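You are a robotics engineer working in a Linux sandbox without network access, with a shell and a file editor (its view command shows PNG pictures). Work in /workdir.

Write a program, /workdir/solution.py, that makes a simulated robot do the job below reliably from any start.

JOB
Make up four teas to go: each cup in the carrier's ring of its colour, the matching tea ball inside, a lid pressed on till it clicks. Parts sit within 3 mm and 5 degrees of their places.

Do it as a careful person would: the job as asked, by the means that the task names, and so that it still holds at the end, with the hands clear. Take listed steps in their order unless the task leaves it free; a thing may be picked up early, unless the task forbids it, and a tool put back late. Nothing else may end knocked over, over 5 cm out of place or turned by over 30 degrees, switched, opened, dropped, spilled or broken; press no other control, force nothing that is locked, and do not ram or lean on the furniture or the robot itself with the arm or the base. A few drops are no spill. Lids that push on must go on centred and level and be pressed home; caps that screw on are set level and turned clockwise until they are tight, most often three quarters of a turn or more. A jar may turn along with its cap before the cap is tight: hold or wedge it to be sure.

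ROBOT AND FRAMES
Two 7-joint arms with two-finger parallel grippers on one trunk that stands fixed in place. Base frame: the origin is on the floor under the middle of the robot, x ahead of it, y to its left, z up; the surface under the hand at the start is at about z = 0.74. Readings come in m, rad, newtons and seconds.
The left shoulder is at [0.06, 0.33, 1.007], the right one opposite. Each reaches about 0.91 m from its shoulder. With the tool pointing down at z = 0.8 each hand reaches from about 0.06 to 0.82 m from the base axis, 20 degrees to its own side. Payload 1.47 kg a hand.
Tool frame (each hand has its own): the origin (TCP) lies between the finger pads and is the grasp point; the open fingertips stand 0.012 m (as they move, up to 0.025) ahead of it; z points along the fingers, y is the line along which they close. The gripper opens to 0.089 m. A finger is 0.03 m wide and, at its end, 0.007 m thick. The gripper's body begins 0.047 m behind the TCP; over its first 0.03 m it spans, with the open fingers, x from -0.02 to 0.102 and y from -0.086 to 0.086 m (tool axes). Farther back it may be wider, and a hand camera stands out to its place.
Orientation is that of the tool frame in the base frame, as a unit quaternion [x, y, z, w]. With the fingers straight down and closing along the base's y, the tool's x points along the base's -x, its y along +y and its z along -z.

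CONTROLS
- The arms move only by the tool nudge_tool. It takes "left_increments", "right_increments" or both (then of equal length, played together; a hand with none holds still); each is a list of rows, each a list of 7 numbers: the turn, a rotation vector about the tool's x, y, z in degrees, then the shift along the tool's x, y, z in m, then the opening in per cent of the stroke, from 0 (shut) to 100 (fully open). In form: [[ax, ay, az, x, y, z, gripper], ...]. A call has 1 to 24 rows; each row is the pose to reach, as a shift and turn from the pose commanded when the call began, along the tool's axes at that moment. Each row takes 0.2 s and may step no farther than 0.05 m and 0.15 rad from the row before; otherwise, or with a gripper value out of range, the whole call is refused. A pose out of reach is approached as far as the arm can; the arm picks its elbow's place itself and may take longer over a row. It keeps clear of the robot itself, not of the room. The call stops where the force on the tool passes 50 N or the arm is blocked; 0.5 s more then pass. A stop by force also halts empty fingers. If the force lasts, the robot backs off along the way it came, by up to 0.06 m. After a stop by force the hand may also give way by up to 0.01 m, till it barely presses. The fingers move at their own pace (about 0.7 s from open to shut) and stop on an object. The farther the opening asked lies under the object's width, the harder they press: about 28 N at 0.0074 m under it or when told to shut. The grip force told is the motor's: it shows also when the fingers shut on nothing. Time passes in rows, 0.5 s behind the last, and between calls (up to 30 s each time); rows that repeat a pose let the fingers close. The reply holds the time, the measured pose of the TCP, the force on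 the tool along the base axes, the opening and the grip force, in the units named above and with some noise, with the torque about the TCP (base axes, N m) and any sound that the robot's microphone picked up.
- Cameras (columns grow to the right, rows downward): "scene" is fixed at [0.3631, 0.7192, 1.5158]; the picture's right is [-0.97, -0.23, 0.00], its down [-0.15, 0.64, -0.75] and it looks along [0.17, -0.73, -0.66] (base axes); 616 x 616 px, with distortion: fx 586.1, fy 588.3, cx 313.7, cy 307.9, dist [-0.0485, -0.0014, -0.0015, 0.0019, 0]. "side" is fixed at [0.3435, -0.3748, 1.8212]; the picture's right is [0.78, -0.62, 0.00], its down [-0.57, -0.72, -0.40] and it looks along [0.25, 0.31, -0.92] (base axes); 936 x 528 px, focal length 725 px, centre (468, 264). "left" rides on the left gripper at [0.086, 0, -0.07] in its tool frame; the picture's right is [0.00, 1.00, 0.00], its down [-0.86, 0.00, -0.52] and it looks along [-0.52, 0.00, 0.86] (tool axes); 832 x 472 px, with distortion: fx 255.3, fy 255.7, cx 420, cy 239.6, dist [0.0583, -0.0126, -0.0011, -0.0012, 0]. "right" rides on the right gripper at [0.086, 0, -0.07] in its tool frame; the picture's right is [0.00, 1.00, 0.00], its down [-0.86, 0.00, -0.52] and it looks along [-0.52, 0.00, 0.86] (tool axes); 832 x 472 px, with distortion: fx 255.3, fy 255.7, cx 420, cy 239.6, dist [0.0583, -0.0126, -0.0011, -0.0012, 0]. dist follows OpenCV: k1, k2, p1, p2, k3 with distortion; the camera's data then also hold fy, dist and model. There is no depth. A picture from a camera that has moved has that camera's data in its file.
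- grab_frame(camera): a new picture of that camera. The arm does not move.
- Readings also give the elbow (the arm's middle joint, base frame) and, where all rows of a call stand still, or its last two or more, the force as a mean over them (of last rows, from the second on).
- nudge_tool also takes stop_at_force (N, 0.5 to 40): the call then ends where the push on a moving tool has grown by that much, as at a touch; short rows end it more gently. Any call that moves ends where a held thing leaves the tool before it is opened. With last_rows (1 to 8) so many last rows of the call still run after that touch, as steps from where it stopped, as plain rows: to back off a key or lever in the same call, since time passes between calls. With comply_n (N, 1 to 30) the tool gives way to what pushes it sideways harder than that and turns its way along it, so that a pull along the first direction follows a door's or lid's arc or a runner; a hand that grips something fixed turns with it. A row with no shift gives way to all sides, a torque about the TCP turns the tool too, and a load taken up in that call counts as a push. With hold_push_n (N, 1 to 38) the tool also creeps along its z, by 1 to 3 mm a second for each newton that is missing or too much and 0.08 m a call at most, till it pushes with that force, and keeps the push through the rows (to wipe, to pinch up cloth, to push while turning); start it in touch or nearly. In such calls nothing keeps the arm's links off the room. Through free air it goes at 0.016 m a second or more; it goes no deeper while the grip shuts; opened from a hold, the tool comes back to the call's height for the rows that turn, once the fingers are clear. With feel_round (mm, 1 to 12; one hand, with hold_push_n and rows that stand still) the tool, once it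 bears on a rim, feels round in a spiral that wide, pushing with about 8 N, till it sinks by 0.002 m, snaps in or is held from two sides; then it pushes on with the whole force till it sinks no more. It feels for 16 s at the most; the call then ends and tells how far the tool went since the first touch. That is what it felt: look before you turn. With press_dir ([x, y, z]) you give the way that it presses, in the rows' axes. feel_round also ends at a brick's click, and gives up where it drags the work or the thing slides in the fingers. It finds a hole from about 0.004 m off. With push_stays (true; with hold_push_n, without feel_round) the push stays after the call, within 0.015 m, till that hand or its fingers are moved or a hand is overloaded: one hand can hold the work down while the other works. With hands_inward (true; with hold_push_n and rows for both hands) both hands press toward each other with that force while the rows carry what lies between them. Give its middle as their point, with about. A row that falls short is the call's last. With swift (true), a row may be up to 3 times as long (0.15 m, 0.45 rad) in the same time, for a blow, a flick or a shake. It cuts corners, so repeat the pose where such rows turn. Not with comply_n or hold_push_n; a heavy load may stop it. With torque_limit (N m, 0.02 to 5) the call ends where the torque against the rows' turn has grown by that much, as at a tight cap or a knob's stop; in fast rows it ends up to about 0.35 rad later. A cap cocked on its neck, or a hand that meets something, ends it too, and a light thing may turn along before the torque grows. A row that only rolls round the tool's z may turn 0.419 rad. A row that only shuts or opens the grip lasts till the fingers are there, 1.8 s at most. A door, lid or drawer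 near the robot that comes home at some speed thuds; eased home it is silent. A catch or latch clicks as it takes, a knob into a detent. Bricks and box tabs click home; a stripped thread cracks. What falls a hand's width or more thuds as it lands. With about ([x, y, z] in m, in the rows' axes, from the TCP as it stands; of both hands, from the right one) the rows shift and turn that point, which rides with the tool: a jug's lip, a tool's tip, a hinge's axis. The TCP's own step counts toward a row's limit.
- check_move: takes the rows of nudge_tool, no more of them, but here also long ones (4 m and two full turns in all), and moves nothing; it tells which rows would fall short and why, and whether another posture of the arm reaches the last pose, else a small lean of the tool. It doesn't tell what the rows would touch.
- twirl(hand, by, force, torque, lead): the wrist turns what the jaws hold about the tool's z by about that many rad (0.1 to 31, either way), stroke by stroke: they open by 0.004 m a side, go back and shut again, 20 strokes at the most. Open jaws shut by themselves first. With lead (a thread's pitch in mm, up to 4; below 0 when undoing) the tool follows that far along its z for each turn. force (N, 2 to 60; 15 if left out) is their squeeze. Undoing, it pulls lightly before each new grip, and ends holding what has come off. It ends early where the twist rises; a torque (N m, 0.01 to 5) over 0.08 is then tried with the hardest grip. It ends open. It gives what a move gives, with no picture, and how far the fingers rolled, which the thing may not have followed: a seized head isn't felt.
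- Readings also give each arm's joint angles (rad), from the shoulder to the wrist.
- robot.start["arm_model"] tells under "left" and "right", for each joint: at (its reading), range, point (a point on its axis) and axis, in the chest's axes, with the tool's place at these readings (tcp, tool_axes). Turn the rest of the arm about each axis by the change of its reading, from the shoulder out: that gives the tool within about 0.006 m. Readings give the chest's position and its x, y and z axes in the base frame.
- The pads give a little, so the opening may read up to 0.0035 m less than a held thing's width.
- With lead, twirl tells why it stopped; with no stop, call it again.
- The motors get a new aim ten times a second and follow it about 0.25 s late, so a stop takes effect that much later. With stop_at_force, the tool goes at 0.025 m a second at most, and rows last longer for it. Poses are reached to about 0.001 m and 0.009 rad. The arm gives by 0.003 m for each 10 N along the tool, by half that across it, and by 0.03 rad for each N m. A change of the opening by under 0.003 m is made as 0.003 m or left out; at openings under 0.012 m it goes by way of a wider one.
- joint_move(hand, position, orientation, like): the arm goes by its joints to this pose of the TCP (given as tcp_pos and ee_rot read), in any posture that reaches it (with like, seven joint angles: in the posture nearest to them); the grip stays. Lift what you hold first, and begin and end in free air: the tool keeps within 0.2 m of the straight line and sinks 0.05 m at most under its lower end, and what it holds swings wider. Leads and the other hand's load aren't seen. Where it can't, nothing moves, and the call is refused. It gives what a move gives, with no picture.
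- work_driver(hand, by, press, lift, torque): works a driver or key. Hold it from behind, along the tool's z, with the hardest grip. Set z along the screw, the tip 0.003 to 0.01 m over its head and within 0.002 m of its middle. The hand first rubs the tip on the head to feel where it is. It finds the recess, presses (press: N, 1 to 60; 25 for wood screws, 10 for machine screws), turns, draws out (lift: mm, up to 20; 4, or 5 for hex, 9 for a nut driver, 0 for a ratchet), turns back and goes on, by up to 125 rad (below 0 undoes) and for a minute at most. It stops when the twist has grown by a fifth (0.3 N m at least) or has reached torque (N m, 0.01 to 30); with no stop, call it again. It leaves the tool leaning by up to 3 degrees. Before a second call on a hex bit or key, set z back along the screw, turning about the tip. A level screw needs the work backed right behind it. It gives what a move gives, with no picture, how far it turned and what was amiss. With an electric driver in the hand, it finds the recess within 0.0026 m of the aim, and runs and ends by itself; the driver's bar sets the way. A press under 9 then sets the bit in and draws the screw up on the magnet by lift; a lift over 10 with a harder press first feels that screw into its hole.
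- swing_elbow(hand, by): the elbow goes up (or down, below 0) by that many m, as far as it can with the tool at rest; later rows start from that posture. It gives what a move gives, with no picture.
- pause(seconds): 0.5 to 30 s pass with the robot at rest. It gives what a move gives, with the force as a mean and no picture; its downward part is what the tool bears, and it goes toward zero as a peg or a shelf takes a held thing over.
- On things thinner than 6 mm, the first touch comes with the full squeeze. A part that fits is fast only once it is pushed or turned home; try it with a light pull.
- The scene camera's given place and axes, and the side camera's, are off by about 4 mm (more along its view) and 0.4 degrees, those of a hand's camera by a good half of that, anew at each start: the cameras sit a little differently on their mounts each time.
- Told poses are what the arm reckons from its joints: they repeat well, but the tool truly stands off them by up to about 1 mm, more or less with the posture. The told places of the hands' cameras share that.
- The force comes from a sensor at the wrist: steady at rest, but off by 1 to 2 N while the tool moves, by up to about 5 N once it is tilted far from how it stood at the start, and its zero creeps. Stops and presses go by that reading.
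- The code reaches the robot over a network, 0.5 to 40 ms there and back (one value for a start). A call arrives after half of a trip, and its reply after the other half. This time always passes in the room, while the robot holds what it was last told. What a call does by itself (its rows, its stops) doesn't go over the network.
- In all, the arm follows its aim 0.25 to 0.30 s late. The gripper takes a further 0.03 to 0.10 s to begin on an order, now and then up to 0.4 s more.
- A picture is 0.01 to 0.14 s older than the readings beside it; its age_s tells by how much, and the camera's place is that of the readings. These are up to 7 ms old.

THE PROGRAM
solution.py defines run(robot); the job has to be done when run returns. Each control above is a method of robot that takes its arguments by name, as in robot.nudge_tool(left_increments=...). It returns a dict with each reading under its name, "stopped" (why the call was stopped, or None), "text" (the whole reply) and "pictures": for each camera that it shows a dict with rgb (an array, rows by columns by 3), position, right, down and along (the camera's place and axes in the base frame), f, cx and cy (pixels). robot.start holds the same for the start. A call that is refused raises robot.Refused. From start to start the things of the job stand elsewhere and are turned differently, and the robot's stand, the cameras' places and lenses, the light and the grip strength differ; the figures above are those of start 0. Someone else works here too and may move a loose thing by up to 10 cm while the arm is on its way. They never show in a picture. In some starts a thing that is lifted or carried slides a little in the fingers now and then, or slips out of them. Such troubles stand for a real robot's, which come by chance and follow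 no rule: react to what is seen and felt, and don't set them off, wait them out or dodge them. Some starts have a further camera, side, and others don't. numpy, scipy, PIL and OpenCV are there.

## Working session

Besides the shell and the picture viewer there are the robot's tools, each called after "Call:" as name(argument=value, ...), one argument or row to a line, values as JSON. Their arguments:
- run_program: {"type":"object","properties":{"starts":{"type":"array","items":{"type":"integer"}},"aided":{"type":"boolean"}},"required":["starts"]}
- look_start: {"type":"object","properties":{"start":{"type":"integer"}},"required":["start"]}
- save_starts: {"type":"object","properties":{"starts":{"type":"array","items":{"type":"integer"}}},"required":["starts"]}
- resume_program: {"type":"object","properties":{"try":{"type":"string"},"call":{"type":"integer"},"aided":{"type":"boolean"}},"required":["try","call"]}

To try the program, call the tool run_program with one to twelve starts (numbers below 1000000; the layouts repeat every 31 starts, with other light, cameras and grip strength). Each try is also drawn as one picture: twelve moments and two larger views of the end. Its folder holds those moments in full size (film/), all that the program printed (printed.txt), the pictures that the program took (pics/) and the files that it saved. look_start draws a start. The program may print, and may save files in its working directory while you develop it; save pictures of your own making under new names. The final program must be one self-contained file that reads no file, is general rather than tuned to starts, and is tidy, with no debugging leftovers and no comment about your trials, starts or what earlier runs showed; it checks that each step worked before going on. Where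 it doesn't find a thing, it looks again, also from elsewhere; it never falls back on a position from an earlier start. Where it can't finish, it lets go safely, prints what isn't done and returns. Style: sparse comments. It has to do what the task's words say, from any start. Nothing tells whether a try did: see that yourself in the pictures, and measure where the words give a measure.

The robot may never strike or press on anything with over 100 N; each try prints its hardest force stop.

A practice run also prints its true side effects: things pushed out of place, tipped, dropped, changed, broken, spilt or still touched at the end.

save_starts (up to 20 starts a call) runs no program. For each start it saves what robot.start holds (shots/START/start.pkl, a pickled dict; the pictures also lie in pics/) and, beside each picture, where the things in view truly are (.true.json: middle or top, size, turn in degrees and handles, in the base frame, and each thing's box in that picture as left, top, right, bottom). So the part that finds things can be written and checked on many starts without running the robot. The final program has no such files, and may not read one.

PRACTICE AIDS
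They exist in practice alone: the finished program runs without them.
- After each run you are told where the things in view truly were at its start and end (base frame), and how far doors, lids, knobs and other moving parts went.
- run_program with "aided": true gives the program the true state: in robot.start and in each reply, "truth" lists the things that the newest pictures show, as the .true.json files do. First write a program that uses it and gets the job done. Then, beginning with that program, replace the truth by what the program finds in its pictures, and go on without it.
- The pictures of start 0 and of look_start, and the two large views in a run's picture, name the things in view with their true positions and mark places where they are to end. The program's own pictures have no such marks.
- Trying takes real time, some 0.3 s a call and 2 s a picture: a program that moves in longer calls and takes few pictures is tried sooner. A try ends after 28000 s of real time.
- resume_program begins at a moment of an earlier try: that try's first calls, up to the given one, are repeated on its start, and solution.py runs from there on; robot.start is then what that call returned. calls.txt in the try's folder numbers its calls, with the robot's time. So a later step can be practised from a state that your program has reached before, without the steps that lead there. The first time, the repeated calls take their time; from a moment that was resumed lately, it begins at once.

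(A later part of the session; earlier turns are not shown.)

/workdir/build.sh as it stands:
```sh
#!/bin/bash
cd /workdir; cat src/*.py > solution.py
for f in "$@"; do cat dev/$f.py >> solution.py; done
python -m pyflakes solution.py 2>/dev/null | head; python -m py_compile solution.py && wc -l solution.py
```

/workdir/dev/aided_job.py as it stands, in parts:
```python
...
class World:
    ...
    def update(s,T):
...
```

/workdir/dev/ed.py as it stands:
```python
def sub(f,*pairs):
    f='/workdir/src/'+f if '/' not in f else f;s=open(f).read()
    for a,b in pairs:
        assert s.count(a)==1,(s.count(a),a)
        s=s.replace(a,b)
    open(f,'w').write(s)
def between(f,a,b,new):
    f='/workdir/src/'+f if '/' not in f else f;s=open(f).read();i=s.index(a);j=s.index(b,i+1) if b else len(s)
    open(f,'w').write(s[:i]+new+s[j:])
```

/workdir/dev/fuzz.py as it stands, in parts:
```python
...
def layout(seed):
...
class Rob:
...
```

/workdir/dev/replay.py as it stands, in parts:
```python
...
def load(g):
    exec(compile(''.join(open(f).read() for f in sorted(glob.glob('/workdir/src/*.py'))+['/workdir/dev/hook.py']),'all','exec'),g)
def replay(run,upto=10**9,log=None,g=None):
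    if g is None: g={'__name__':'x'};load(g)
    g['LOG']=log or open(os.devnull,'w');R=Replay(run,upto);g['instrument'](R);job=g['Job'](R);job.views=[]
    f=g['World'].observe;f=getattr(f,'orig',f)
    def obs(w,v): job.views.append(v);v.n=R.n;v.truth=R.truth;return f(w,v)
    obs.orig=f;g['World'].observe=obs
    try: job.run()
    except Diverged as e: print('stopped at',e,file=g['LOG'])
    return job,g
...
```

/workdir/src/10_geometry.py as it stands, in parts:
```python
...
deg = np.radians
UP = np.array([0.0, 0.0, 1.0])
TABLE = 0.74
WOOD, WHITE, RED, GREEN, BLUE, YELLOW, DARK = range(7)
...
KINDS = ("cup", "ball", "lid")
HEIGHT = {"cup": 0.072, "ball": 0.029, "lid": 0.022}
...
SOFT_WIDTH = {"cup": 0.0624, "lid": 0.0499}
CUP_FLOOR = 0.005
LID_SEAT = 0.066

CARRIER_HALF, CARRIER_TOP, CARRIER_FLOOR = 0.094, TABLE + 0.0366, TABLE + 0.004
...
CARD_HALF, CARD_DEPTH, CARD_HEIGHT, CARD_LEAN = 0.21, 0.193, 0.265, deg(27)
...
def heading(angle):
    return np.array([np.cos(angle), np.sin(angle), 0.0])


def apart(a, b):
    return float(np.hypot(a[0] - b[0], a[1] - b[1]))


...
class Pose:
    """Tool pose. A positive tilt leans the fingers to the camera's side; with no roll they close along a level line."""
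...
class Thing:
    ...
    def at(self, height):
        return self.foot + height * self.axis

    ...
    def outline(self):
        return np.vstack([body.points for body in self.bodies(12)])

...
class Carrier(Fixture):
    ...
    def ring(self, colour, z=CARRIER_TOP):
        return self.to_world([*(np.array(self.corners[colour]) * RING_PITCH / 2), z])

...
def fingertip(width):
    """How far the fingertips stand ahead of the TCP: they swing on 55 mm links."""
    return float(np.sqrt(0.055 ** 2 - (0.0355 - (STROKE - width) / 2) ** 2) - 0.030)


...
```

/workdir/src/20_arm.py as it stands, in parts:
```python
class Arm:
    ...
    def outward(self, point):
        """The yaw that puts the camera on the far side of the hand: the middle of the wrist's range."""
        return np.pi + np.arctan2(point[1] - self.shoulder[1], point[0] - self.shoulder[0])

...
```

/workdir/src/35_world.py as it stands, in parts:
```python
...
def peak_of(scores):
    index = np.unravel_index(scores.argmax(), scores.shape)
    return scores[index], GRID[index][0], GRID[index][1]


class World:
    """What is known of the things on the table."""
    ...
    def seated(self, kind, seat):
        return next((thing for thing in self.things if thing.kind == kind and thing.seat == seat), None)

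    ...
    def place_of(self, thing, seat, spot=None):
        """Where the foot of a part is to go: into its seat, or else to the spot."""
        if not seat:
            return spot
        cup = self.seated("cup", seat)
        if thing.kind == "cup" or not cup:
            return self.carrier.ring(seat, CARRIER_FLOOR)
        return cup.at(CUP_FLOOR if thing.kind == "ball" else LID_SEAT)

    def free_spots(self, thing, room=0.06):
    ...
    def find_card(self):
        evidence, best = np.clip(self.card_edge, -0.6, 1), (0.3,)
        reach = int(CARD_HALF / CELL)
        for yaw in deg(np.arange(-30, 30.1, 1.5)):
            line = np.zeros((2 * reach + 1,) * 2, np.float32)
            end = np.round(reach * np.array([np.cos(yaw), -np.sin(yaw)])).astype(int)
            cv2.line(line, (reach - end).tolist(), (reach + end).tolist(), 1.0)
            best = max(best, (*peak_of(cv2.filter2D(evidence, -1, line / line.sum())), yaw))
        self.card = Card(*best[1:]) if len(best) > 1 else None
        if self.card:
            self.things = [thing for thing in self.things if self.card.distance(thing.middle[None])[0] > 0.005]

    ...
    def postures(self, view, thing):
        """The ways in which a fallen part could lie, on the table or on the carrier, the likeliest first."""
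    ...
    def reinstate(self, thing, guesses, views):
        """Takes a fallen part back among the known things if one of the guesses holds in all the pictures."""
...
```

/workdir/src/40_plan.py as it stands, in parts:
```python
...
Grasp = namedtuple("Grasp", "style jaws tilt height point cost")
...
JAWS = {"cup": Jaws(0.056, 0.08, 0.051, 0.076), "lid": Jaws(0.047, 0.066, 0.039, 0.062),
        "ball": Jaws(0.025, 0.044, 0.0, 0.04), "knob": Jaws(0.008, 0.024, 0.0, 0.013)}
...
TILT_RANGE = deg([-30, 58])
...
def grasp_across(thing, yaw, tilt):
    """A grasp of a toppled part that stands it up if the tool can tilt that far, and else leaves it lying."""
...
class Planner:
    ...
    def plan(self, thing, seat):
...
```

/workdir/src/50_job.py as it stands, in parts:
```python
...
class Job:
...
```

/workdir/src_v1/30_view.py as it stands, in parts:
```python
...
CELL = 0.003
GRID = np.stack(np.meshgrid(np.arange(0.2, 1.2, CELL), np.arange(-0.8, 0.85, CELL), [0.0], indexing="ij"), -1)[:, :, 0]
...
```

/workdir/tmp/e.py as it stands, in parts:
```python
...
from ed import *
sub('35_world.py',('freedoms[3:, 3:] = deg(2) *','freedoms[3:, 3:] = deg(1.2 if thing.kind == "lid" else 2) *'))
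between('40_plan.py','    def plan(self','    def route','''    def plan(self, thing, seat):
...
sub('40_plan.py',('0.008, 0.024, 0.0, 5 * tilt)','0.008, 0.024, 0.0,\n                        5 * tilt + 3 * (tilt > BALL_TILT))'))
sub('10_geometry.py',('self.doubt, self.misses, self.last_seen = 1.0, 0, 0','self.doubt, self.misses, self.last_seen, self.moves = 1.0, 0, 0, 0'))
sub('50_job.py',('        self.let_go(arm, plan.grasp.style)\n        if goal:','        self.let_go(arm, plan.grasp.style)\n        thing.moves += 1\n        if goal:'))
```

```bash
cd /workdir && python - <<'E'
import sys;sys.path.insert(0,'dev')
from ed import *
sub('35_world.py',('''        cup = self.seated("cup", seat)
        if thing.kind == "cup" or not cup:
            return self.carrier.ring(seat, CARRIER_FLOOR)
        return cup.at(CUP_FLOOR if thing.kind == "ball" else LID_SEAT)
''','''        cup = thing.kind != "cup" and self.seated("cup", seat)
        return (cup.foot if cup else self.carrier.ring(seat, CARRIER_FLOOR)) + SEAT_HEIGHT[thing.kind] * UP
'''))
sub('10_geometry.py',("CUP_FLOOR = 0.005\nLID_SEAT = 0.066\n",'SEAT_HEIGHT = {"cup": 0.0, "ball": 0.005, "lid": 0.066}\n'))
E
grep -n "CUP_FLOOR\|LID_SEAT" src/*.py dev/hook.py dev/stats.py; python dev/fuzz.py 323 324
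cat > /tmp/right.py <<'E'
import sys;sys.path.insert(0,'/workdir/dev')
from fuzz import *
r=np.random.default_rng(1)
for seed in range(36):
    job=Job(Rob());W=job.world;P=job.planner;W.things,W.carrier,W.card=layout(seed);W.bare[:]=(GRID[...,0]>.3)&(GRID[...,0]<1)&(abs(GRID[...,1])<.65)
    kind,lean=[('cup',83),('ball',102),('ball',43),('lid',33)][seed%4]
    t=[t for t in W.things if t.kind==kind][0];az=r.uniform(0,6.28);t.axis=np.cos(deg(lean))*UP+np.sin(deg(lean))*heading(az)
    t.foot=t.foot-t.axis*HEIGHT[kind]/2;t.foot[2]+=TABLE-t.outline()[:,2].min()
    t0=time.time();p=P.plan(t,RED);a=min(job.arms,key=lambda a:apart(a.shoulder,t.foot))
    print(kind,lean,'r %.2f'%apart(t.foot,a.shoulder),'az',round(np.degrees((az-a.outward(t.foot))%(2*np.pi)-np.pi)),p and (round(p.cost,2),p.arm.side,round(np.degrees(p.pick.yaw-p.arm.outward(p.pick.p))),round(np.degrees(p.pick.tilt)),round(np.degrees(p.grasp.tilt)),p.spot.round(3)),'%.1fs'%(time.time()-t0))
E
python /tmp/right.py
```

```text
323 OK 31 gap 0.081  strain 0.06   [] 6s
cup 83 r 0.61 az -167 (np.float64(3.21), 'right', 14, 42, -30, array([ 0.53 , -0.5  ,  0.741])) 1.0s
ball 102 r 0.68 az -25 (np.float64(10.43), 'left', -24, -6, -6, array([0.56 , 0.4  , 0.755])) 0.1s
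ball 43 r 0.65 az 65 (np.float64(1.16), 'left', 64, 2, 45, array([0.53 , 0.16 , 0.743])) 2.1s
lid 33 r 0.52 az 19 (np.float64(1.58), 'left', 18, -30, 3, array([ 0.41, -0.05,  0.74])) 0.6s
cup 83 r 0.72 az 113 (np.float64(1.76), 'left', 107, -30, 53, array([0.65 , 0.34 , 0.737])) 1.4s
ball 102 r 0.43 az 144 (np.float64(8.68), 'left', -37, 2, 2, array([0.47 , 0.31 , 0.755])) 0.3s
ball 43 r 0.34 az -84 (np.float64(1.58), 'left', -82, 2, 45, array([0.53 , 0.49 , 0.743])) 1.8s
lid 33 r 0.84 az 135 (np.float64(3.72), 'right', -46, 50, 17, array([ 0.62, -0.32,  0.74])) 2.2s
cup 83 r 0.50 az -156 (np.float64(5.62), 'right', 28, 42, -30, array([ 0.56 , -0.38 ,  0.741])) 1.2s
ball 102 r 0.67 az -11 (np.float64(8.62), 'right', -11, 2, 2, array([ 0.56 , -0.17 ,  0.755])) 0.7s
ball 43 r 0.43 az -90 (np.float64(0.84), 'left', 92, 34, -9, array([0.53, 0.49, 0.74])) 0.5s
lid 33 r 0.37 az -173 (np.float64(0.84), 'right', 8, 26, -7, array([ 0.56, -0.26,  0.74])) 0.3s
cup 83 r 0.46 az 115 (np.float64(1.95), 'left', -8, 42, -30, array([0.47 , 0.04 , 0.741])) 1.7s
ball 102 r 0.69 az -81 (np.float64(8.94), 'left', -80, 2, 2, array([0.56 , 0.37 , 0.755])) 0.5s
ball 43 r 0.77 az 104 None 0.0s
lid 33 r 0.75 az 146 (np.float64(1.19), 'right', -35, 34, 1, array([ 0.56, -0.41,  0.74])) 0.5s
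cup 83 r 0.68 az 47 (np.float64(9.52), 'right', 43, 34, 34, array([ 0.59 , -0.32 ,  0.762])) 0.5s
ball 102 r 0.66 az 147 (np.float64(8.83), 'left', -34, 2, 2, array([0.5  , 0.28 , 0.755])) 0.1s
ball 43 r 0.55 az 87 (np.float64(3.04), 'left', 87, 10, 53, array([0.65 , 0.31 , 0.744])) 5.3s
lid 33 r 0.74 az 99 None 0.0s
cup 83 r 0.56 az -84 (np.float64(1.01), 'right', 104, 58, -25, array([ 0.56 , -0.38 ,  0.737])) 1.9s
ball 102 r 0.52 az 99 (np.float64(3.14), 'left', 97, -30, 58, array([0.41 , 0.19 , 0.745])) 0.6s
ball 43 r 0.52 az 173 (np.float64(0.34), 'left', -8, 34, -9, array([0.56, 0.34, 0.74])) 0.6s
lid 33 r 0.72 az -8 (np.float64(3.94), 'right', -8, 10, 43, array([ 0.71, -0.41,  0.74])) 2.3s
cup 83 r 0.63 az -27 (np.float64(8.86), 'right', -25, 10, 10, array([ 0.5  , -0.2  ,  0.762])) 1.2s
ball 102 r 0.34 az -104 (np.float64(4.45), 'right', -101, -30, 58, array([ 0.47 , -0.5  ,  0.745])) 0.4s
ball 43 r 0.32 az -152 (np.float64(0.86), 'left', 29, 10, -30, array([0.53 , 0.19 , 0.741])) 0.9s
lid 33 r 0.51 az 108 (np.float64(1.08), 'right', -74, 26, -7, array([ 0.56, -0.38,  0.74])) 0.6s
cup 83 r 0.41 az 50 (np.float64(1.04), 'left', 43, -30, 53, array([0.53 , 0.43 , 0.737])) 1.3s
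ball 102 r 0.58 az 7 (np.float64(8.44), 'right', 6, 2, 2, array([ 0.56 , -0.44 ,  0.755])) 0.5s
ball 43 r 0.39 az 172 (np.float64(0.64), 'right', -8, 18, -25, array([ 0.53, -0.5 ,  0.74])) 1.1s
lid 33 r 0.52 az 37 (np.float64(0.58), 'right', 36, -30, 3, array([ 0.56, -0.29,  0.74])) 1.6s
cup 83 r 0.84 az -137 (np.float64(2.11), 'left', 46, 42, -30, array([0.53 , 0.49 , 0.741])) 1.1s
ball 102 r 0.82 az -76 None 0.0s
ball 43 r 0.46 az -154 (np.float64(0.75), 'right', 27, 18, -25, array([ 0.56, -0.41,  0.74])) 2.2s
lid 33 r 0.58 az -28 (np.float64(1.2), 'left', -27, -22, 11, array([0.56, 0.31, 0.74])) 1.9s
```

```bash
cd /workdir && python - <<'E'
import sys;sys.path.insert(0,'dev')
from ed import *
between('40_plan.py',"def grasp_across","def pose_for",'''def grasp_across(thing, yaw, tilt):
    """A grasp of a toppled part that stands it up, or a ball half way up, or else leaves it lying."""
    x, _, z = thing.axis @ Pose((0, 0, 0), yaw, tilt).R
    needed, jaws = np.arctan2(x, -z), JAWS[thing.kind]
    height, depth = {"cup": (0.0695, 0.014), "ball": (0.0105, 0.004),
                     "lid": (0.011 + 0.0155 * abs(np.sin(needed)), 0.0)}[thing.kind]
    options = [(8 + abs(tilt), tilt)]
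    for rest in deg([0, 43] if thing.kind == "ball" and thing.axis[2] < 0.3 else [0]):
        wanted = needed - np.sign(needed) * rest
        final = np.clip(wanted, *TILT_RANGE)
        if abs(wanted - final) < deg(16):
            options.append((4 * rest + 5 * abs(wanted - final) + (4 if thing.kind == "lid" else 0.3) * abs(final), final))
    cost, final = min(options)
    return Grasp("across", jaws, final, height, (0, 0, fingertip(jaws.width) - depth), cost)


''')
E
python /tmp/right.py | grep "ball 102"; ./build.sh hook drop
```

```text
ball 102 r 0.68 az -25 (np.float64(6.56), 'left', -24, -6, 53, array([0.74 , 0.25 , 0.747])) 0.3s
ball 102 r 0.43 az 144 (np.float64(4.76), 'left', -37, 18, -30, array([0.47 , 0.31 , 0.747])) 0.3s
ball 102 r 0.67 az -11 (np.float64(4.76), 'right', -11, -6, 53, array([ 0.68 , -0.14 ,  0.747])) 2.7s
ball 102 r 0.69 az -81 (np.float64(4.77), 'left', -80, -14, 45, array([0.5  , 0.1  , 0.746])) 2.6s
ball 102 r 0.66 az 147 (np.float64(4.21), 'left', -34, 26, -30, array([0.5  , 0.28 , 0.746])) 0.1s
ball 102 r 0.52 az 99 (np.float64(3.06), 'left', 97, -30, 58, array([0.41 , 0.19 , 0.745])) 1.6s
ball 102 r 0.34 az -104 (np.float64(4.17), 'right', 79, 26, -30, array([ 0.5  , -0.2  ,  0.746])) 0.9s
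ball 102 r 0.58 az 7 (np.float64(3.75), 'right', 6, -22, 37, array([ 0.59 , -0.47 ,  0.745])) 2.2s
ball 102 r 0.82 az -76 None 0.0s
1733 solution.py
```

```bash
cd /workdir && cat > /tmp/smoke.py <<'E'
import sys,time;sys.path.insert(0,'/workdir/dev')
from replay import *
job,g=replay('runs/019_start81',40,sys.stdout)
globals().update({k:v for k,v in g.items() if not k.startswith('__')})
W=job.world;v=job.views[-1]
class robot: n=0;truth=None
for kind in KINDS:
    t=min([t for t in W.things if t.kind==kind and not(v.arm.held and v.arm.held.thing is t)],key=lambda t:apart(t.foot,v.origin));W.things.remove(t);t0=time.time();old=t.foot
    G=W.postures(v,t);print(t,t.foot.round(3),len(G),time.time()-t0)
    if G: print(W.reinstate(t,G[:8],[v]),t.foot-old,t.axis,time.time()-t0)
E
python /tmp/smoke.py | tail -20 | cut -c1-200
```

```text
    #17 survey r n=444 car(1.3 -0.0)
    #19 calibrate r n=444 car(1.4 2.3)
    #21 calibrate r n=444 car(-1.6 2.7)
    #23 calibrate r n=444 car(-3.3 0.1)
  calib True 1.7 3.1 -4.6 [ 0.06 -0.19 -0.02]
SURVEY [('blue cup', [0.53, 0.25]), ('lid', [0.35, 0.28]), ('red cup', [0.4, 0.06]), ('lid', [0.37, -0.28]), ('lid', [0.36, -0.1]), ('blue ball', [0.57, -0.34]), ('yellow cup', [0.7, 0.22]), ('lid', [
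FETCH cup red call 23 t=45
  plan red cup [0.404 0.062] left rim tilt 0>0 cost 0.23 spot None
    #26 approach l n=444
    #29 approach l n=444
    #33 bring_over l n=444 car(-0.8 1.0) held foot[-1.0 -0.1 72.9] lev[0.9 0.2] err[0.2 -0.0 -0.0] tilt 0.9/0
stopped at call 41: nudge_tool
    #41 postures 1 red cup mid [0.642 0.052 0.817] lean 8 az -5 seat None
red cup [0.652 0.049 0.744] 1 6.66945481300354
  EXAMINED #41 True red cup mid [0.644 0.053 0.818] lean 0 az 0 seat None true ([0.653, 0.049, 0.78], 0)
True [-0.00788848  0.00402314  0.03844004] [0. 0. 1.] 6.699097156524658
    #41 postures 0 []
yellow ball [ 0.754 -0.107  0.74 ] 0 8.791160106658936
    #41 postures 0 []
lid [ 0.356 -0.102  0.74 ] 0 2.3155264854431152
```

Call:
run_program(
  starts=[93,94,97,98],
  aided=true,
)

```text
start 93: the program ran to its end; ended at 15 s after 6 calls; force stops 0; side effects: none; picture: runs/020_start93/film.png
truly, at the start (base frame, m): red cup middle [0.669, -0.268, 0.776], turned -21.0 degrees; red tea ball middle [0.44, 0.237, 0.754], turned -98.0 degrees; yellow cup middle [0.478, -0.023, 0.776], turned -119.0 degrees; yellow tea ball middle [0.81, -0.438, 0.754], turned 157.0 degrees; green cup middle [0.833, -0.097, 0.776], turned -167.0 degrees; green tea ball middle [0.355, 0.208, 0.754], turned 143.0 degrees; blue cup middle [0.449, 0.141, 0.776], turned -112.0 degrees; blue tea ball middle [0.415, -0.172, 0.754], turned -81.0 degrees; cup lid middle [0.754, 0.339, 0.751], turned 12.0 degrees; cup lid middle [0.54, -0.338, 0.751], turned -71.0 degrees; cup lid middle [0.562, 0.111, 0.751], turned -91.0 degrees; cup lid middle [0.663, -0.392, 0.751], turned -99.0 degrees; cup carrier middle [0.655, -0.05, 0.758], turned -90.0 degrees
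truly, at the end (base frame, m): red cup middle [0.669, -0.268, 0.776], turned -21.0 degrees; red tea ball middle [0.44, 0.237, 0.754], turned -98.0 degrees; yellow cup middle [0.478, -0.023, 0.776], turned -119.0 degrees; yellow tea ball middle [0.81, -0.438, 0.754], turned 157.0 degrees; green cup middle [0.833, -0.097, 0.776], turned -167.0 degrees; green tea ball middle [0.355, 0.208, 0.754], turned 143.0 degrees; blue cup middle [0.449, 0.141, 0.776], turned -112.0 degrees; blue tea ball middle [0.415, -0.172, 0.754], turned -81.0 degrees; cup lid middle [0.754, 0.339, 0.751], turned 12.0 degrees; cup lid middle [0.54, -0.338, 0.751], turned -71.0 degrees; cup lid middle [0.562, 0.111, 0.751], turned -91.0 degrees; cup lid middle [0.663, -0.392, 0.751], turned -99.0 degrees
gave up: no clear way for the arm
not done: the cup of the red tea
not done: the cup of the green tea
not done: the cup of the blue tea
not done: the cup of the yellow tea
not done: the ball of the red tea
not done: the ball of the green tea
not done: the ball of the blue tea
not done: the ball of the yellow tea
not done: the lid of the red tea
not done: the lid of the green tea
not done: the lid of the blue tea
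not done: the lid of the yellow tea

start 94: the program ran to its end; ended at 1212 s after 735 calls; force stops 0; side effects: none; picture: runs/020_start94/film.png
truly, at the start (base frame, m): red cup middle [0.406, -0.098, 0.776], turned 79.0 degrees; red tea ball middle [0.644, 0.164, 0.754], turned -23.0 degrees; yellow cup middle [0.741, 0.271, 0.776], turned 56.0 degrees; yellow tea ball middle [0.772, -0.244, 0.754], turned 59.0 degrees; green cup middle [0.512, -0.282, 0.776], turned -4.0 degrees; green tea ball middle [0.802, 0.045, 0.754], turned -40.0 degrees; blue cup middle [0.446, 0.023, 0.776], turned 164.0 degrees; blue tea ball middle [0.7, -0.341, 0.754], turned 75.0 degrees; cup lid middle [0.757, 0.172, 0.751], turned -96.0 degrees; cup lid middle [0.623, -0.431, 0.751], turned -119.0 degrees; cup lid middle [0.485, 0.198, 0.751], turned 56.0 degrees; cup lid middle [0.822, -0.092, 0.751], turned -76.0 degrees; cup carrier middle [0.655, 0.0, 0.758], turned -90.0 degrees
truly, at the end (base frame, m): red cup middle [0.704, 0.048, 0.78], turned 83.0 degrees; red tea ball middle [0.664, 0.102, 0.752], turned 36.0 degrees; yellow cup middle [0.707, 0.266, 0.766], turned 31.0 degrees; yellow tea ball middle [0.772, -0.244, 0.754], turned 59.0 degrees; green cup middle [0.489, 0.092, 0.776], turned 85.0 degrees; green tea ball middle [0.802, 0.045, 0.754], turned -40.0 degrees; blue cup middle [0.607, -0.047, 0.78], turned 165.0 degrees; blue tea ball middle [0.608, -0.046, 0.763], turned 64.0 degrees; cup lid middle [0.758, 0.17, 0.751], turned -96.0 degrees; cup lid middle [0.623, -0.431, 0.751], turned -119.0 degrees; cup lid middle [0.485, 0.198, 0.751], turned 56.0 degrees; cup lid middle [0.607, -0.047, 0.821], turned -123.0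 degrees
red cup: the red cup slipped out
yellow cup: the yellow cup slipped out
green cup: the green cup slipped out
green cup: the green cup was not found
green cup: the green cup was not found
blue cup: the blue cup slipped out
green cup: the green cup was not found
red ball: the red ball slipped out
red ball: there is no way to take it
red ball: there is no way to take it
red ball: there is no way to take it
blue ball: the blue ball slipped out
red ball: there is no way to take it
red ball: there is no way to take it
red ball: there is no way to take it
red ball: there is no way to take it
blue lid: the lid slipped out
not done: the cup of the green tea
not done: the cup of the yellow tea
not done: the ball of the red tea
not done: the ball of the green tea
not done: the ball of the yellow tea
not done: the lid of the red tea
not done: the lid of the green tea
not done: the lid of the yellow tea

start 97: the program ran to its end; ended at 619 s after 417 calls; force stops 0; side effects: none; picture: runs/020_start97/film.png
truly, at the start (base frame, m): red cup middle [0.341, 0.079, 0.776], turned 154.0 degrees; red tea ball middle [0.761, 0.307, 0.754], turned 143.0 degrees; yellow cup middle [0.441, 0.333, 0.776], turned 91.0 degrees; yellow tea ball middle [0.586, 0.0, 0.754], turned -179.0 degrees; green cup middle [0.295, -0.074, 0.776], turned -72.0 degrees; green tea ball middle [0.581, 0.287, 0.754], turned -168.0 degrees; blue cup middle [0.656, 0.562, 0.776], turned -11.0 degrees; blue tea ball middle [0.764, 0.005, 0.754], turned 93.0 degrees; cup lid middle [0.538, 0.446, 0.751], turned 73.0 degrees; cup lid middle [0.617, -0.103, 0.751], turned -94.0 degrees; cup lid middle [0.688, 0.43, 0.751], turned 14.0 degrees; cup lid middle [0.75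, -0.147, 0.751], turned -98.0 degrees; cup carrier middle [0.605, 0.15, 0.758], turned -90.0 degrees
truly, at the end (base frame, m): red cup middle [0.652, 0.198, 0.78], turned 158.0 degrees; red tea ball middle [0.653, 0.199, 0.763], turned 136.0 degrees; yellow cup middle [0.56, 0.188, 0.795], turned 87.0 degrees; yellow tea ball middle [0.586, 0.0, 0.754], turned -179.0 degrees; green cup middle [0.41, 0.04, 0.776], turned -65.0 degrees; green tea ball middle [0.581, 0.287, 0.754], turned -169.0 degrees; blue cup middle [0.708, 0.335, 0.766], turned 68.0 degrees; blue tea ball middle [0.764, 0.005, 0.754], turned 93.0 degrees; cup lid middle [0.538, 0.446, 0.751], turned 73.0 degrees; cup lid middle [0.617, -0.103, 0.751], turned -94.0 degrees; cup lid middle [0.652, 0.198, 0.821], turned -28.0 degrees; cup lid middle [0.75, -0.147, 0.751], turned -98.0 degrees; cup carrier middle [0.605, 0.15, 0.758], turned -90.0 degrees
red cup: the red cup slipped out
yellow cup: the yellow cup slipped out
green cup: no clear way for the arm
green cup: the green cup slipped out
green cup: no clear way for the arm
green cup: no clear way for the arm
blue cup: the blue cup slipped out
blue cup: there is no way to take it
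blue cup: there is no way to take it
blue cup: there is no way to take it
green cup: no clear way for the arm
green cup: no clear way for the arm
green cup: no clear way for the arm
green cup: no clear way for the arm
blue cup: there is no way to take it
blue cup: there is no way to take it
blue cup: there is no way to take it
blue cup: there is no way to take it
red ball: the red ball slipped out
red lid: the lid slipped out
not done: the cup of the green tea
not done: the cup of the blue tea
not done: the cup of the yellow tea
not done: the ball of the green tea
not done: the ball of the blue tea
not done: the ball of the yellow tea
not done: the lid of the green tea
not done: the lid of the blue tea
not done: the lid of the yellow tea

start 98: the program ran to its end; ended at 1068 s after 664 calls; force stops 0; side effects: none; picture: runs/020_start98/film.png
truly, at the start (base frame, m): red cup middle [0.698, 0.169, 0.776], turned -68.0 degrees; red tea ball middle [0.582, 0.15, 0.754], turned -107.0 degrees; yellow cup middle [0.372, 0.359, 0.776], turned 124.0 degrees; yellow tea ball middle [0.731, -0.227, 0.754], turned 33.0 degrees; green cup middle [0.744, -0.152, 0.776], turned 107.0 degrees; green tea ball middle [0.532, 0.151, 0.754], turned 39.0 degrees; blue cup middle [0.556, 0.298, 0.776], turned -52.0 degrees; blue tea ball middle [0.694, -0.38, 0.754], turned -160.0 degrees; cup lid middle [0.717, 0.316, 0.751], turned -60.0 degrees; cup lid middle [0.623, -0.269, 0.751], turned 97.0 degrees; cup lid middle [0.482, 0.455, 0.751], turned 56.0 degrees; cup lid middle [0.627, -0.463, 0.751], turned 126.0 degrees; cup carrier middle [0.605, 0.0, 0.758], turned -90.0 degrees
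truly, at the end (base frame, m): red cup middle [0.669, 0.022, 0.78], turned -70.0 degrees; red tea ball middle [0.67, 0.015, 0.764], turned -174.0 degrees; yellow cup middle [0.662, -0.073, 0.78], turned 118.0 degrees; yellow tea ball middle [0.688, -0.128, 0.753], turned 23.0 degrees; green cup middle [0.573, 0.032, 0.78], turned 112.0 degrees; green tea ball middle [0.574, 0.032, 0.763], turned 43.0 degrees; blue cup middle [0.567, -0.064, 0.78], turned -92.0 degrees; blue tea ball middle [0.567, -0.063, 0.763], turned -164.0 degrees; cup lid middle [0.67, 0.121, 0.751], turned 68.0 degrees; cup lid middle [0.567, -0.064, 0.821], turned 103.0 degrees; cup lid middle [0.482, 0.455, 0.751], turned 56.0 degrees; cup lid middle [0.627, -0.463, 0.751], turned 126.0 degrees
red cup: the red cup slipped out
yellow cup: the yellow cup slipped out
green cup: the green cup slipped out
blue cup: the blue cup slipped out
red ball: the red ball slipped out
red ball: the fingers met something on their way to the red ball
red ball: the fingers met something on their way to the red ball
red ball: the fingers met something on their way to the red ball
yellow ball: the yellow ball slipped out
yellow ball: there is no way to take it
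yellow ball: there is no way to take it
yellow ball: there is no way to take it
green ball: the green ball slipped out
blue ball: the blue ball slipped out
red ball: the fingers met something on their way to the red ball
red ball: the fingers met something on their way to the red ball
red ball: the fingers met something on their way to the red ball
red ball: the fingers met something on their way to the red ball
yellow ball: there is no way to take it
yellow ball: there is no way to take it
yellow ball: there is no way to take it
yellow ball: there is no way to take it
red lid: the lid slipped out
red lid: the fingers shut beside the lid
green lid: the fingers shut beside the lid
red lid: the fingers shut beside the lid
red lid: the fingers shut beside the lid
red lid: the fingers shut beside the lid
green lid: the fingers shut beside the lid
green lid: the fingers shut beside the lid
green lid: the fingers shut beside the lid
green lid: the fingers shut beside the lid
not done: the ball of the red tea
not done: the ball of the yellow tea
not done: the lid of the red tea
not done: the lid of the green tea
not done: the lid of the yellow tea
```

```bash
cd /workdir && cat runs/020_start93/log.txt | cut -c1-300; python dev/show.py runs/020_start93 /tmp/a.png 3 4; cat > /tmp/d.py <<'E'
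import sys;sys.path.insert(0,'/workdir/dev')
from replay import *
try: job,g=replay('runs/020_start93',4)
except Exception as e:
    import traceback;traceback.print_exc();tb=sys.exc_info()[2]
    while tb.tb_next: tb=tb.tb_next
    L=tb.tb_frame.f_locals;P=L['self'];print(P.world.card.origin,np.degrees(P.world.card.yaw),L['goal'].p,L['start'].p,L['best'][0])
E
python /tmp/d.py 2>&1 | tail -12
```

```text
    #5 survey l n=221
    #6 survey r n=021
TROUBLE no clear way for the arm call 6
END calls 6 robot s 14 real s 20 cpu 1Traceback (most recent call last):
  File "/workdir/dev/show.py", line 19, in <module>
    cols=int(os.environ.get('COLS',2));H=max(i.shape[0] for i in ims);W=max(i.shape[1] for i in ims)
                                         ~~~^^^^^^^^^^^^^^^^^^^^^^^^^
ValueError: max() iterable argument is empty
```

```bash
cd /workdir && python dev/show.py runs/020_start93 /tmp/a.png 5 6; sed -i 's/,4)/,6)/' /tmp/d.py; python /tmp/d.py 2>&1 | tail -3
```

```text
  File "all", line 1220, in route
x.Trouble: no clear way for the arm
[0.416 0.175 0.   ] 12.000000000000002 [0.56 0.3  1.  ] [0.4402 0.46   0.9913] -0.025113482847365476Traceback (most recent call last):
  File "/workdir/dev/show.py", line 18, in <module>
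    replay(run,max(want),g=g)
    ~~~~~~^^^^^^^^^^^^^^^^^^^
  File "/workdir/dev/replay.py", line 37, in replay
    try: job.run()
         ~~~~~~~^^
  File "all", line 1595, in run
  File "all", line 1656, in g
  File "all", line 1328, in survey
  File "all", line 1255, in travel
  File "all", line 1220, in route
x.Trouble: no clear way for the arm
```

```bash
cd /workdir && sed -i 's/    except Diverged as e: print/    except (Diverged,g["Trouble"]) as e: print/' dev/replay.py && python dev/show.py runs/020_start93 /tmp/a.png 5 6
```

```text
(no output)
```

View /tmp/a.png

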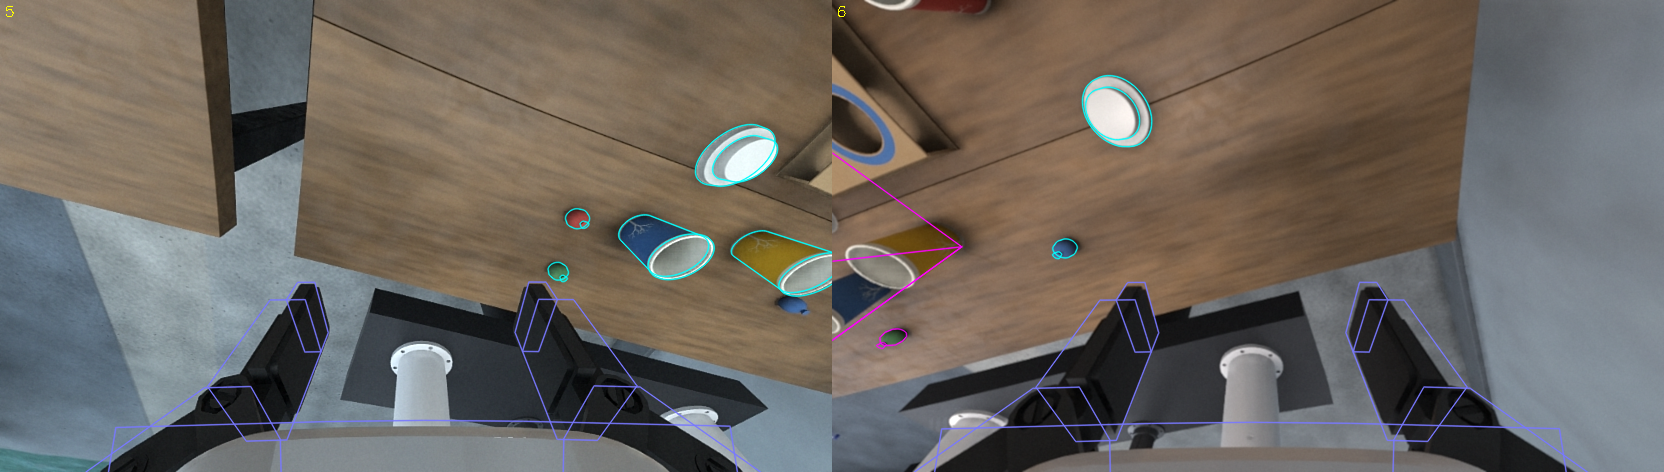

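```bash
cd /workdir && cat > /tmp/card.py <<'E'
import sys,glob;sys.path.insert(0,'/workdir/dev')
from replay import *
import cv2
g={'__name__':'x'};load(g);globals().update({k:v for k,v in g.items() if not k.startswith('__')})
orig=World.find_card
def scores(w,pen):
    evidence=np.clip(w.card_edge,-.6,1)-pen*(np.roll(w.bare,-25,0)>.9);best=(-9,);reach=int(CARD_HALF/CELL)
    for yaw in deg(np.arange(-30,30.1,1.5)):
        line=np.zeros((2*reach+1,)*2,np.float32);end=np.round(reach*np.array([np.cos(yaw),-np.sin(yaw)])).astype(int)
        cv2.line(line,(reach-end).tolist(),(reach+end).tolist(),1.0)
        best=max(best,(*peak_of(cv2.filter2D(evidence.astype(np.float32),-1,line/line.sum())),yaw))
    return '%.2f@%.2f,%.2f'%best[:3]
def fc(w): out.append(scores(w,0)+' '+scores(w,1));orig(w)
World.find_card=fc
for run in sorted(glob.glob('runs/019_*')+glob.glob('runs/020_*')):
    out=[];replay(run,19,g=g);print(run[-7:],' | '.join(out[i] for i in (0,1,2,3,len(out)-1) if i<len(out)))
E
python /tmp/card.py
```

```text
start63 0.29@0.37,-0.14 0.27@0.36,-0.17 | 0.16@0.39,-0.08 0.11@0.58,-0.62 | 1.00@0.91,0.05 1.00@0.91,0.05 | 1.00@0.91,0.05 1.00@0.91,0.05 | 1.00@0.91,0.05 1.00@0.91,0.05
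start64 0.12@0.49,-0.39 0.12@0.49,-0.39 | 0.11@0.60,0.78 0.11@0.60,0.78 | 1.00@0.90,0.02 1.00@0.90,0.02 | 1.00@0.90,0.02 1.00@0.90,0.02 | 1.00@0.89,0.04 1.00@0.89,0.04
start65 0.10@0.34,0.02 0.05@0.66,0.42 | 0.13@0.64,-0.41 0.13@0.64,-0.41 | 1.00@0.75,0.07 1.00@0.75,0.07 | 1.00@0.75,0.07 1.00@0.75,0.07 | 1.00@0.75,0.07 1.00@0.75,0.07
start66 0.13@0.25,-0.00 0.07@0.22,0.10 | 0.12@0.67,0.09 0.12@0.67,0.09 | 1.00@0.84,0.05 1.00@0.84,0.05 | 1.00@0.84,0.04 1.00@0.84,0.04 | 1.00@0.85,0.05 1.00@0.85,0.05
start73 0.16@0.42,0.17 0.09@0.36,-0.47 | 0.10@0.60,-0.59 0.10@0.60,-0.59 | 1.00@0.94,0.06 1.00@0.94,0.06 | 1.00@0.94,0.06 1.00@0.94,0.06 | 1.00@0.94,0.06 1.00@0.94,0.06
start77 0.18@0.39,-0.03 0.12@0.29,-0.03 | 0.11@0.65,-0.61 0.11@0.65,-0.61 | 0.82@0.84,-0.08 0.82@0.84,-0.08 | 0.82@0.84,-0.08 0.82@0.84,-0.08 | 0.98@0.84,-0.08 0.98@0.84,-0.08
start78 0.19@0.27,-0.12 0.17@0.35,-0.25 | 0.07@0.66,0.44 0.07@0.66,0.44 | 0.74@0.87,-0.08 0.74@0.87,-0.08 | 0.74@0.87,-0.08 0.74@0.87,-0.08 | 0.93@0.87,-0.05 0.93@0.87,-0.05
start79 0.06@0.64,0.01 0.06@0.64,0.01 | 0.09@0.59,-0.20 0.09@0.59,-0.20 | 1.00@0.84,-0.03 1.00@0.84,-0.03 | 1.00@0.84,-0.03 1.00@0.84,-0.03 | 1.00@0.84,-0.03 1.00@0.84,-0.03
start80 0.09@0.28,0.14 0.06@0.57,-0.26 | 0.13@0.61,-0.41 0.10@0.66,-0.54 | 1.00@0.80,0.01 1.00@0.80,0.01 | 1.00@0.80,0.00 1.00@0.80,0.00 | 1.00@0.80,0.01 1.00@0.80,0.01
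start81 0.31@0.34,-0.30 0.20@0.34,-0.45 | 0.18@0.33,-0.25 0.11@0.67,-0.05 | 1.00@0.82,0.01 1.00@0.82,0.01 | 1.00@0.82,0.01 1.00@0.82,0.01 | 1.00@0.82,0.02 1.00@0.82,0.02
start93 0.14@0.47,-0.05 0.11@0.47,-0.05 | 0.34@0.42,0.18 0.09@0.64,-0.39 | 0.34@0.42,0.18 0.09@0.64,-0.39
start94 0.28@0.37,-0.15 0.26@0.36,-0.18 | 0.14@0.39,-0.09 0.11@0.56,-0.61 | 1.00@0.91,0.05 1.00@0.91,0.05 | 1.00@0.91,0.05 1.00@0.91,0.05 | 0.98@0.91,0.06 0.98@0.91,0.06
start97 0.13@0.22,0.03 0.07@0.22,0.10 | 0.14@0.67,0.08 0.14@0.67,0.08 | 1.00@0.84,0.05 1.00@0.84,0.05 | 1.00@0.85,0.06 1.00@0.85,0.06 | 1.00@0.84,0.06 1.00@0.84,0.06
start98 0.07@0.25,0.15 0.03@0.60,0.43 | 0.09@0.68,-0.44 0.09@0.68,-0.44 | 0.88@0.84,-0.09 0.88@0.84,-0.09 | 0.88@0.84,-0.09 0.88@0.84,-0.09 | 0.97@0.84,-0.08 0.97@0.84,-0.08
```

```bash
cd /workdir && python - <<'E'
import sys;sys.path.insert(0,'dev')
from ed import *
sub('35_world.py',("        evidence, best = np.clip(self.card_edge, -0.6, 1), (0.3,)\n","        open_behind = np.roll(self.bare, -round(0.075 / CELL), 0) > 0.9\n        evidence, best = np.clip(self.card_edge, -0.6, 1) - open_behind, (0.45,)\n"))
E
grep -v "^    #[0-9]* \(approach\|bring_over\|inspect\|survey\|calib\|set_down\|carry\)" runs/020_start97/log.txt | cut -c1-210 | awk '!s[$0]++' | head -70
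```

```text
  calib True 0.7 1.9 3.3 [ 0.12 -0.35 -0.01]
  calib True 3.7 -0.7 1.2 [ 0.12 -0.15 -0.  ]
SURVEY [('lid', [0.54, 0.45]), ('yellow cup', [0.44, 0.34]), ('red cup', [0.34, 0.07]), ('green ball', [0.58, 0.29]), ('lid', [0.62, -0.1]), ('lid', [0.75, -0.15]), ('lid', [0.69, 0.43]), ('blue cup', [0.66, 0.
FETCH cup red call 23 t=47
  plan red cup [0.34  0.074] left rim tilt 0>0 cost 0.22 spot None
DROPPED red cup from [0.393 0.098 0.788] (carrier gap 0.121) -> ([0.381, 0.093, 0.776], 0, [0.74, 0.812])
TROUBLE the red cup slipped out call 36
    #41 postures 15 red cup mid [0.381 0.092 0.777] lean 1 az 58 seat None
    #47 postures 2 red cup mid [0.303 0.052 0.776] lean 0 az -63 seat None
  EXAMINED #47 False red cup mid [0.445 0.118 0.823] lean 0 az 0 seat None true ([0.303, 0.052, 0.776], 0)
    #49 postures 6 red cup mid [0.302 0.052 0.775] lean 0 az -127 seat None
    #55 postures 13 red cup mid [0.303 0.052 0.777] lean 0 az -62 seat None
  EXAMINED #55 True red cup mid [0.304 0.053 0.776] lean 0 az 0 seat None true ([0.303, 0.052, 0.776], 0)
FETCH cup red call 55 t=91
  plan red cup [0.304 0.053] left rim tilt 8>8 cost 0.37 spot None
FETCH cup yellow call 72 t=116
  plan yellow cup [0.439 0.334] left rim tilt 0>0 cost 0.21 spot None
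DROPPED yellow cup from [0.576 0.186 0.788] (carrier gap -0.027) -> ([0.559, 0.188, 0.795], 33, [0.744, 0.845])
TROUBLE the yellow cup slipped out call 84
    #89 postures 17 yellow cup mid [0.55  0.174 0.769] lean 7 az 49 seat None
    #95 postures 0 []
  EXAMINED #95 True yellow cup mid [0.559 0.189 0.795] lean 33 az -78 seat None true ([0.559, 0.188, 0.795], 33)
FETCH cup yellow call 95 t=149
  plan yellow cup [0.555 0.208] left across tilt -30>3 cost 1.16 spot [ 0.44  -0.02   0.737]
  MOVED/UNSEEN
    #105 postures 7 yellow cup mid [0.56  0.188 0.788] lean 32 az -79 seat None
    #111 postures 0 []
  EXAMINED #111 True yellow cup mid [0.559 0.189 0.795] lean 33 az -78 seat None true ([0.559, 0.188, 0.795], 33)
FETCH cup yellow call 111 t=174
    #121 postures 4 yellow cup mid [0.561 0.188 0.793] lean 32 az -80 seat None
    #127 postures 2 yellow cup mid [0.561 0.188 0.787] lean 32 az -80 seat None
  EXAMINED #127 True yellow cup mid [0.559 0.189 0.795] lean 33 az -78 seat None true ([0.559, 0.188, 0.795], 33)
FETCH cup yellow call 127 t=197
  plan yellow cup [0.555 0.208] left across tilt -30>3 cost 1.14 spot [ 0.44  -0.02   0.737]
    #137 postures 5 yellow cup mid [0.56  0.188 0.794] lean 32 az -79 seat None
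    #143 postures 1 yellow cup mid [0.559 0.188 0.795] lean 33 az -78 seat None
  EXAMINED #143 True yellow cup mid [0.559 0.189 0.795] lean 33 az -78 seat None true ([0.559, 0.188, 0.795], 33)
FETCH cup green call 143 t=220
  plan green cup [ 0.295 -0.074] left rim tilt 0>0 cost 1.65 spot None
TROUBLE no clear way for the arm call 150
DROPPED green cup from [0.41 0.04 0.77] (carrier gap 0.102) -> ([0.408, 0.038, 0.776], 0, [0.74, 0.812])
TROUBLE the green cup slipped out call 156
    #161 postures 13 green cup mid [0.408 0.038 0.777] lean 0 az 128 seat None
    #167 postures 13 green cup mid [0.408 0.038 0.777] lean 0 az -135 seat None
  EXAMINED #167 True green cup mid [0.409 0.039 0.776] lean 0 az 0 seat None true ([0.408, 0.038, 0.776], 0)
FETCH cup green call 167 t=252
  plan green cup [0.409 0.039] left rim tilt 8>8 cost 1.86 spot None
TROUBLE no clear way for the arm call 173
FETCH cup green call 180 t=270
  plan green cup [0.41 0.04] left rim tilt 15>15 cost 2.00 spot None
TROUBLE no clear way for the arm call 186
FETCH cup blue call 193 t=286
  plan blue cup [0.656 0.565] left rim tilt 0>0 cost 0.55 spot None
DROPPED blue cup from [0.612 0.361 0.868] (carrier gap 0.116) -> ([0.71, 0.335, 0.766], 83, [0.729, 0.803])
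TROUBLE the blue cup slipped out call 205
    #210 postures 6 blue cup mid [0.713 0.336 0.761] lean 83 az -60 seat None
    #216 postures 8 blue cup mid [0.711 0.335 0.765] lean 81 az -60 seat None
  EXAMINED #216 False blue cup mid [0.6   0.303 0.905] lean 0 az 0 seat None true ([0.71, 0.335, 0.766], 83)
    #218 postures 6 blue cup mid [0.716 0.339 0.754] lean 81 az -62 seat None
    #224 postures 9 blue cup mid [0.711 0.335 0.765] lean 81 az -60 seat None
  EXAMINED #224 True blue cup mid [0.71  0.337 0.765] lean 81 az -61 seat None true ([0.71, 0.335, 0.766], 83)
FETCH cup blue call 224 t=326
TROUBLE there is no way to take it call 224
FETCH cup blue call 225 t=330
TROUBLE there is no way to take it call 225
FETCH cup yellow call 225 t=330
  plan yellow cup [0.555 0.208] left across tilt -30>3 cost 1.38 spot [0.41  0.16  0.737]
    #235 postures 7 yellow cup mid [0.559 0.189 0.795] lean 32 az -78 seat None
    #241 postures 0 []
  EXAMINED #241 True yellow cup mid [0.559 0.189 0.795] lean 33 az -78 seat None true ([0.559, 0.188, 0.795], 33)
```

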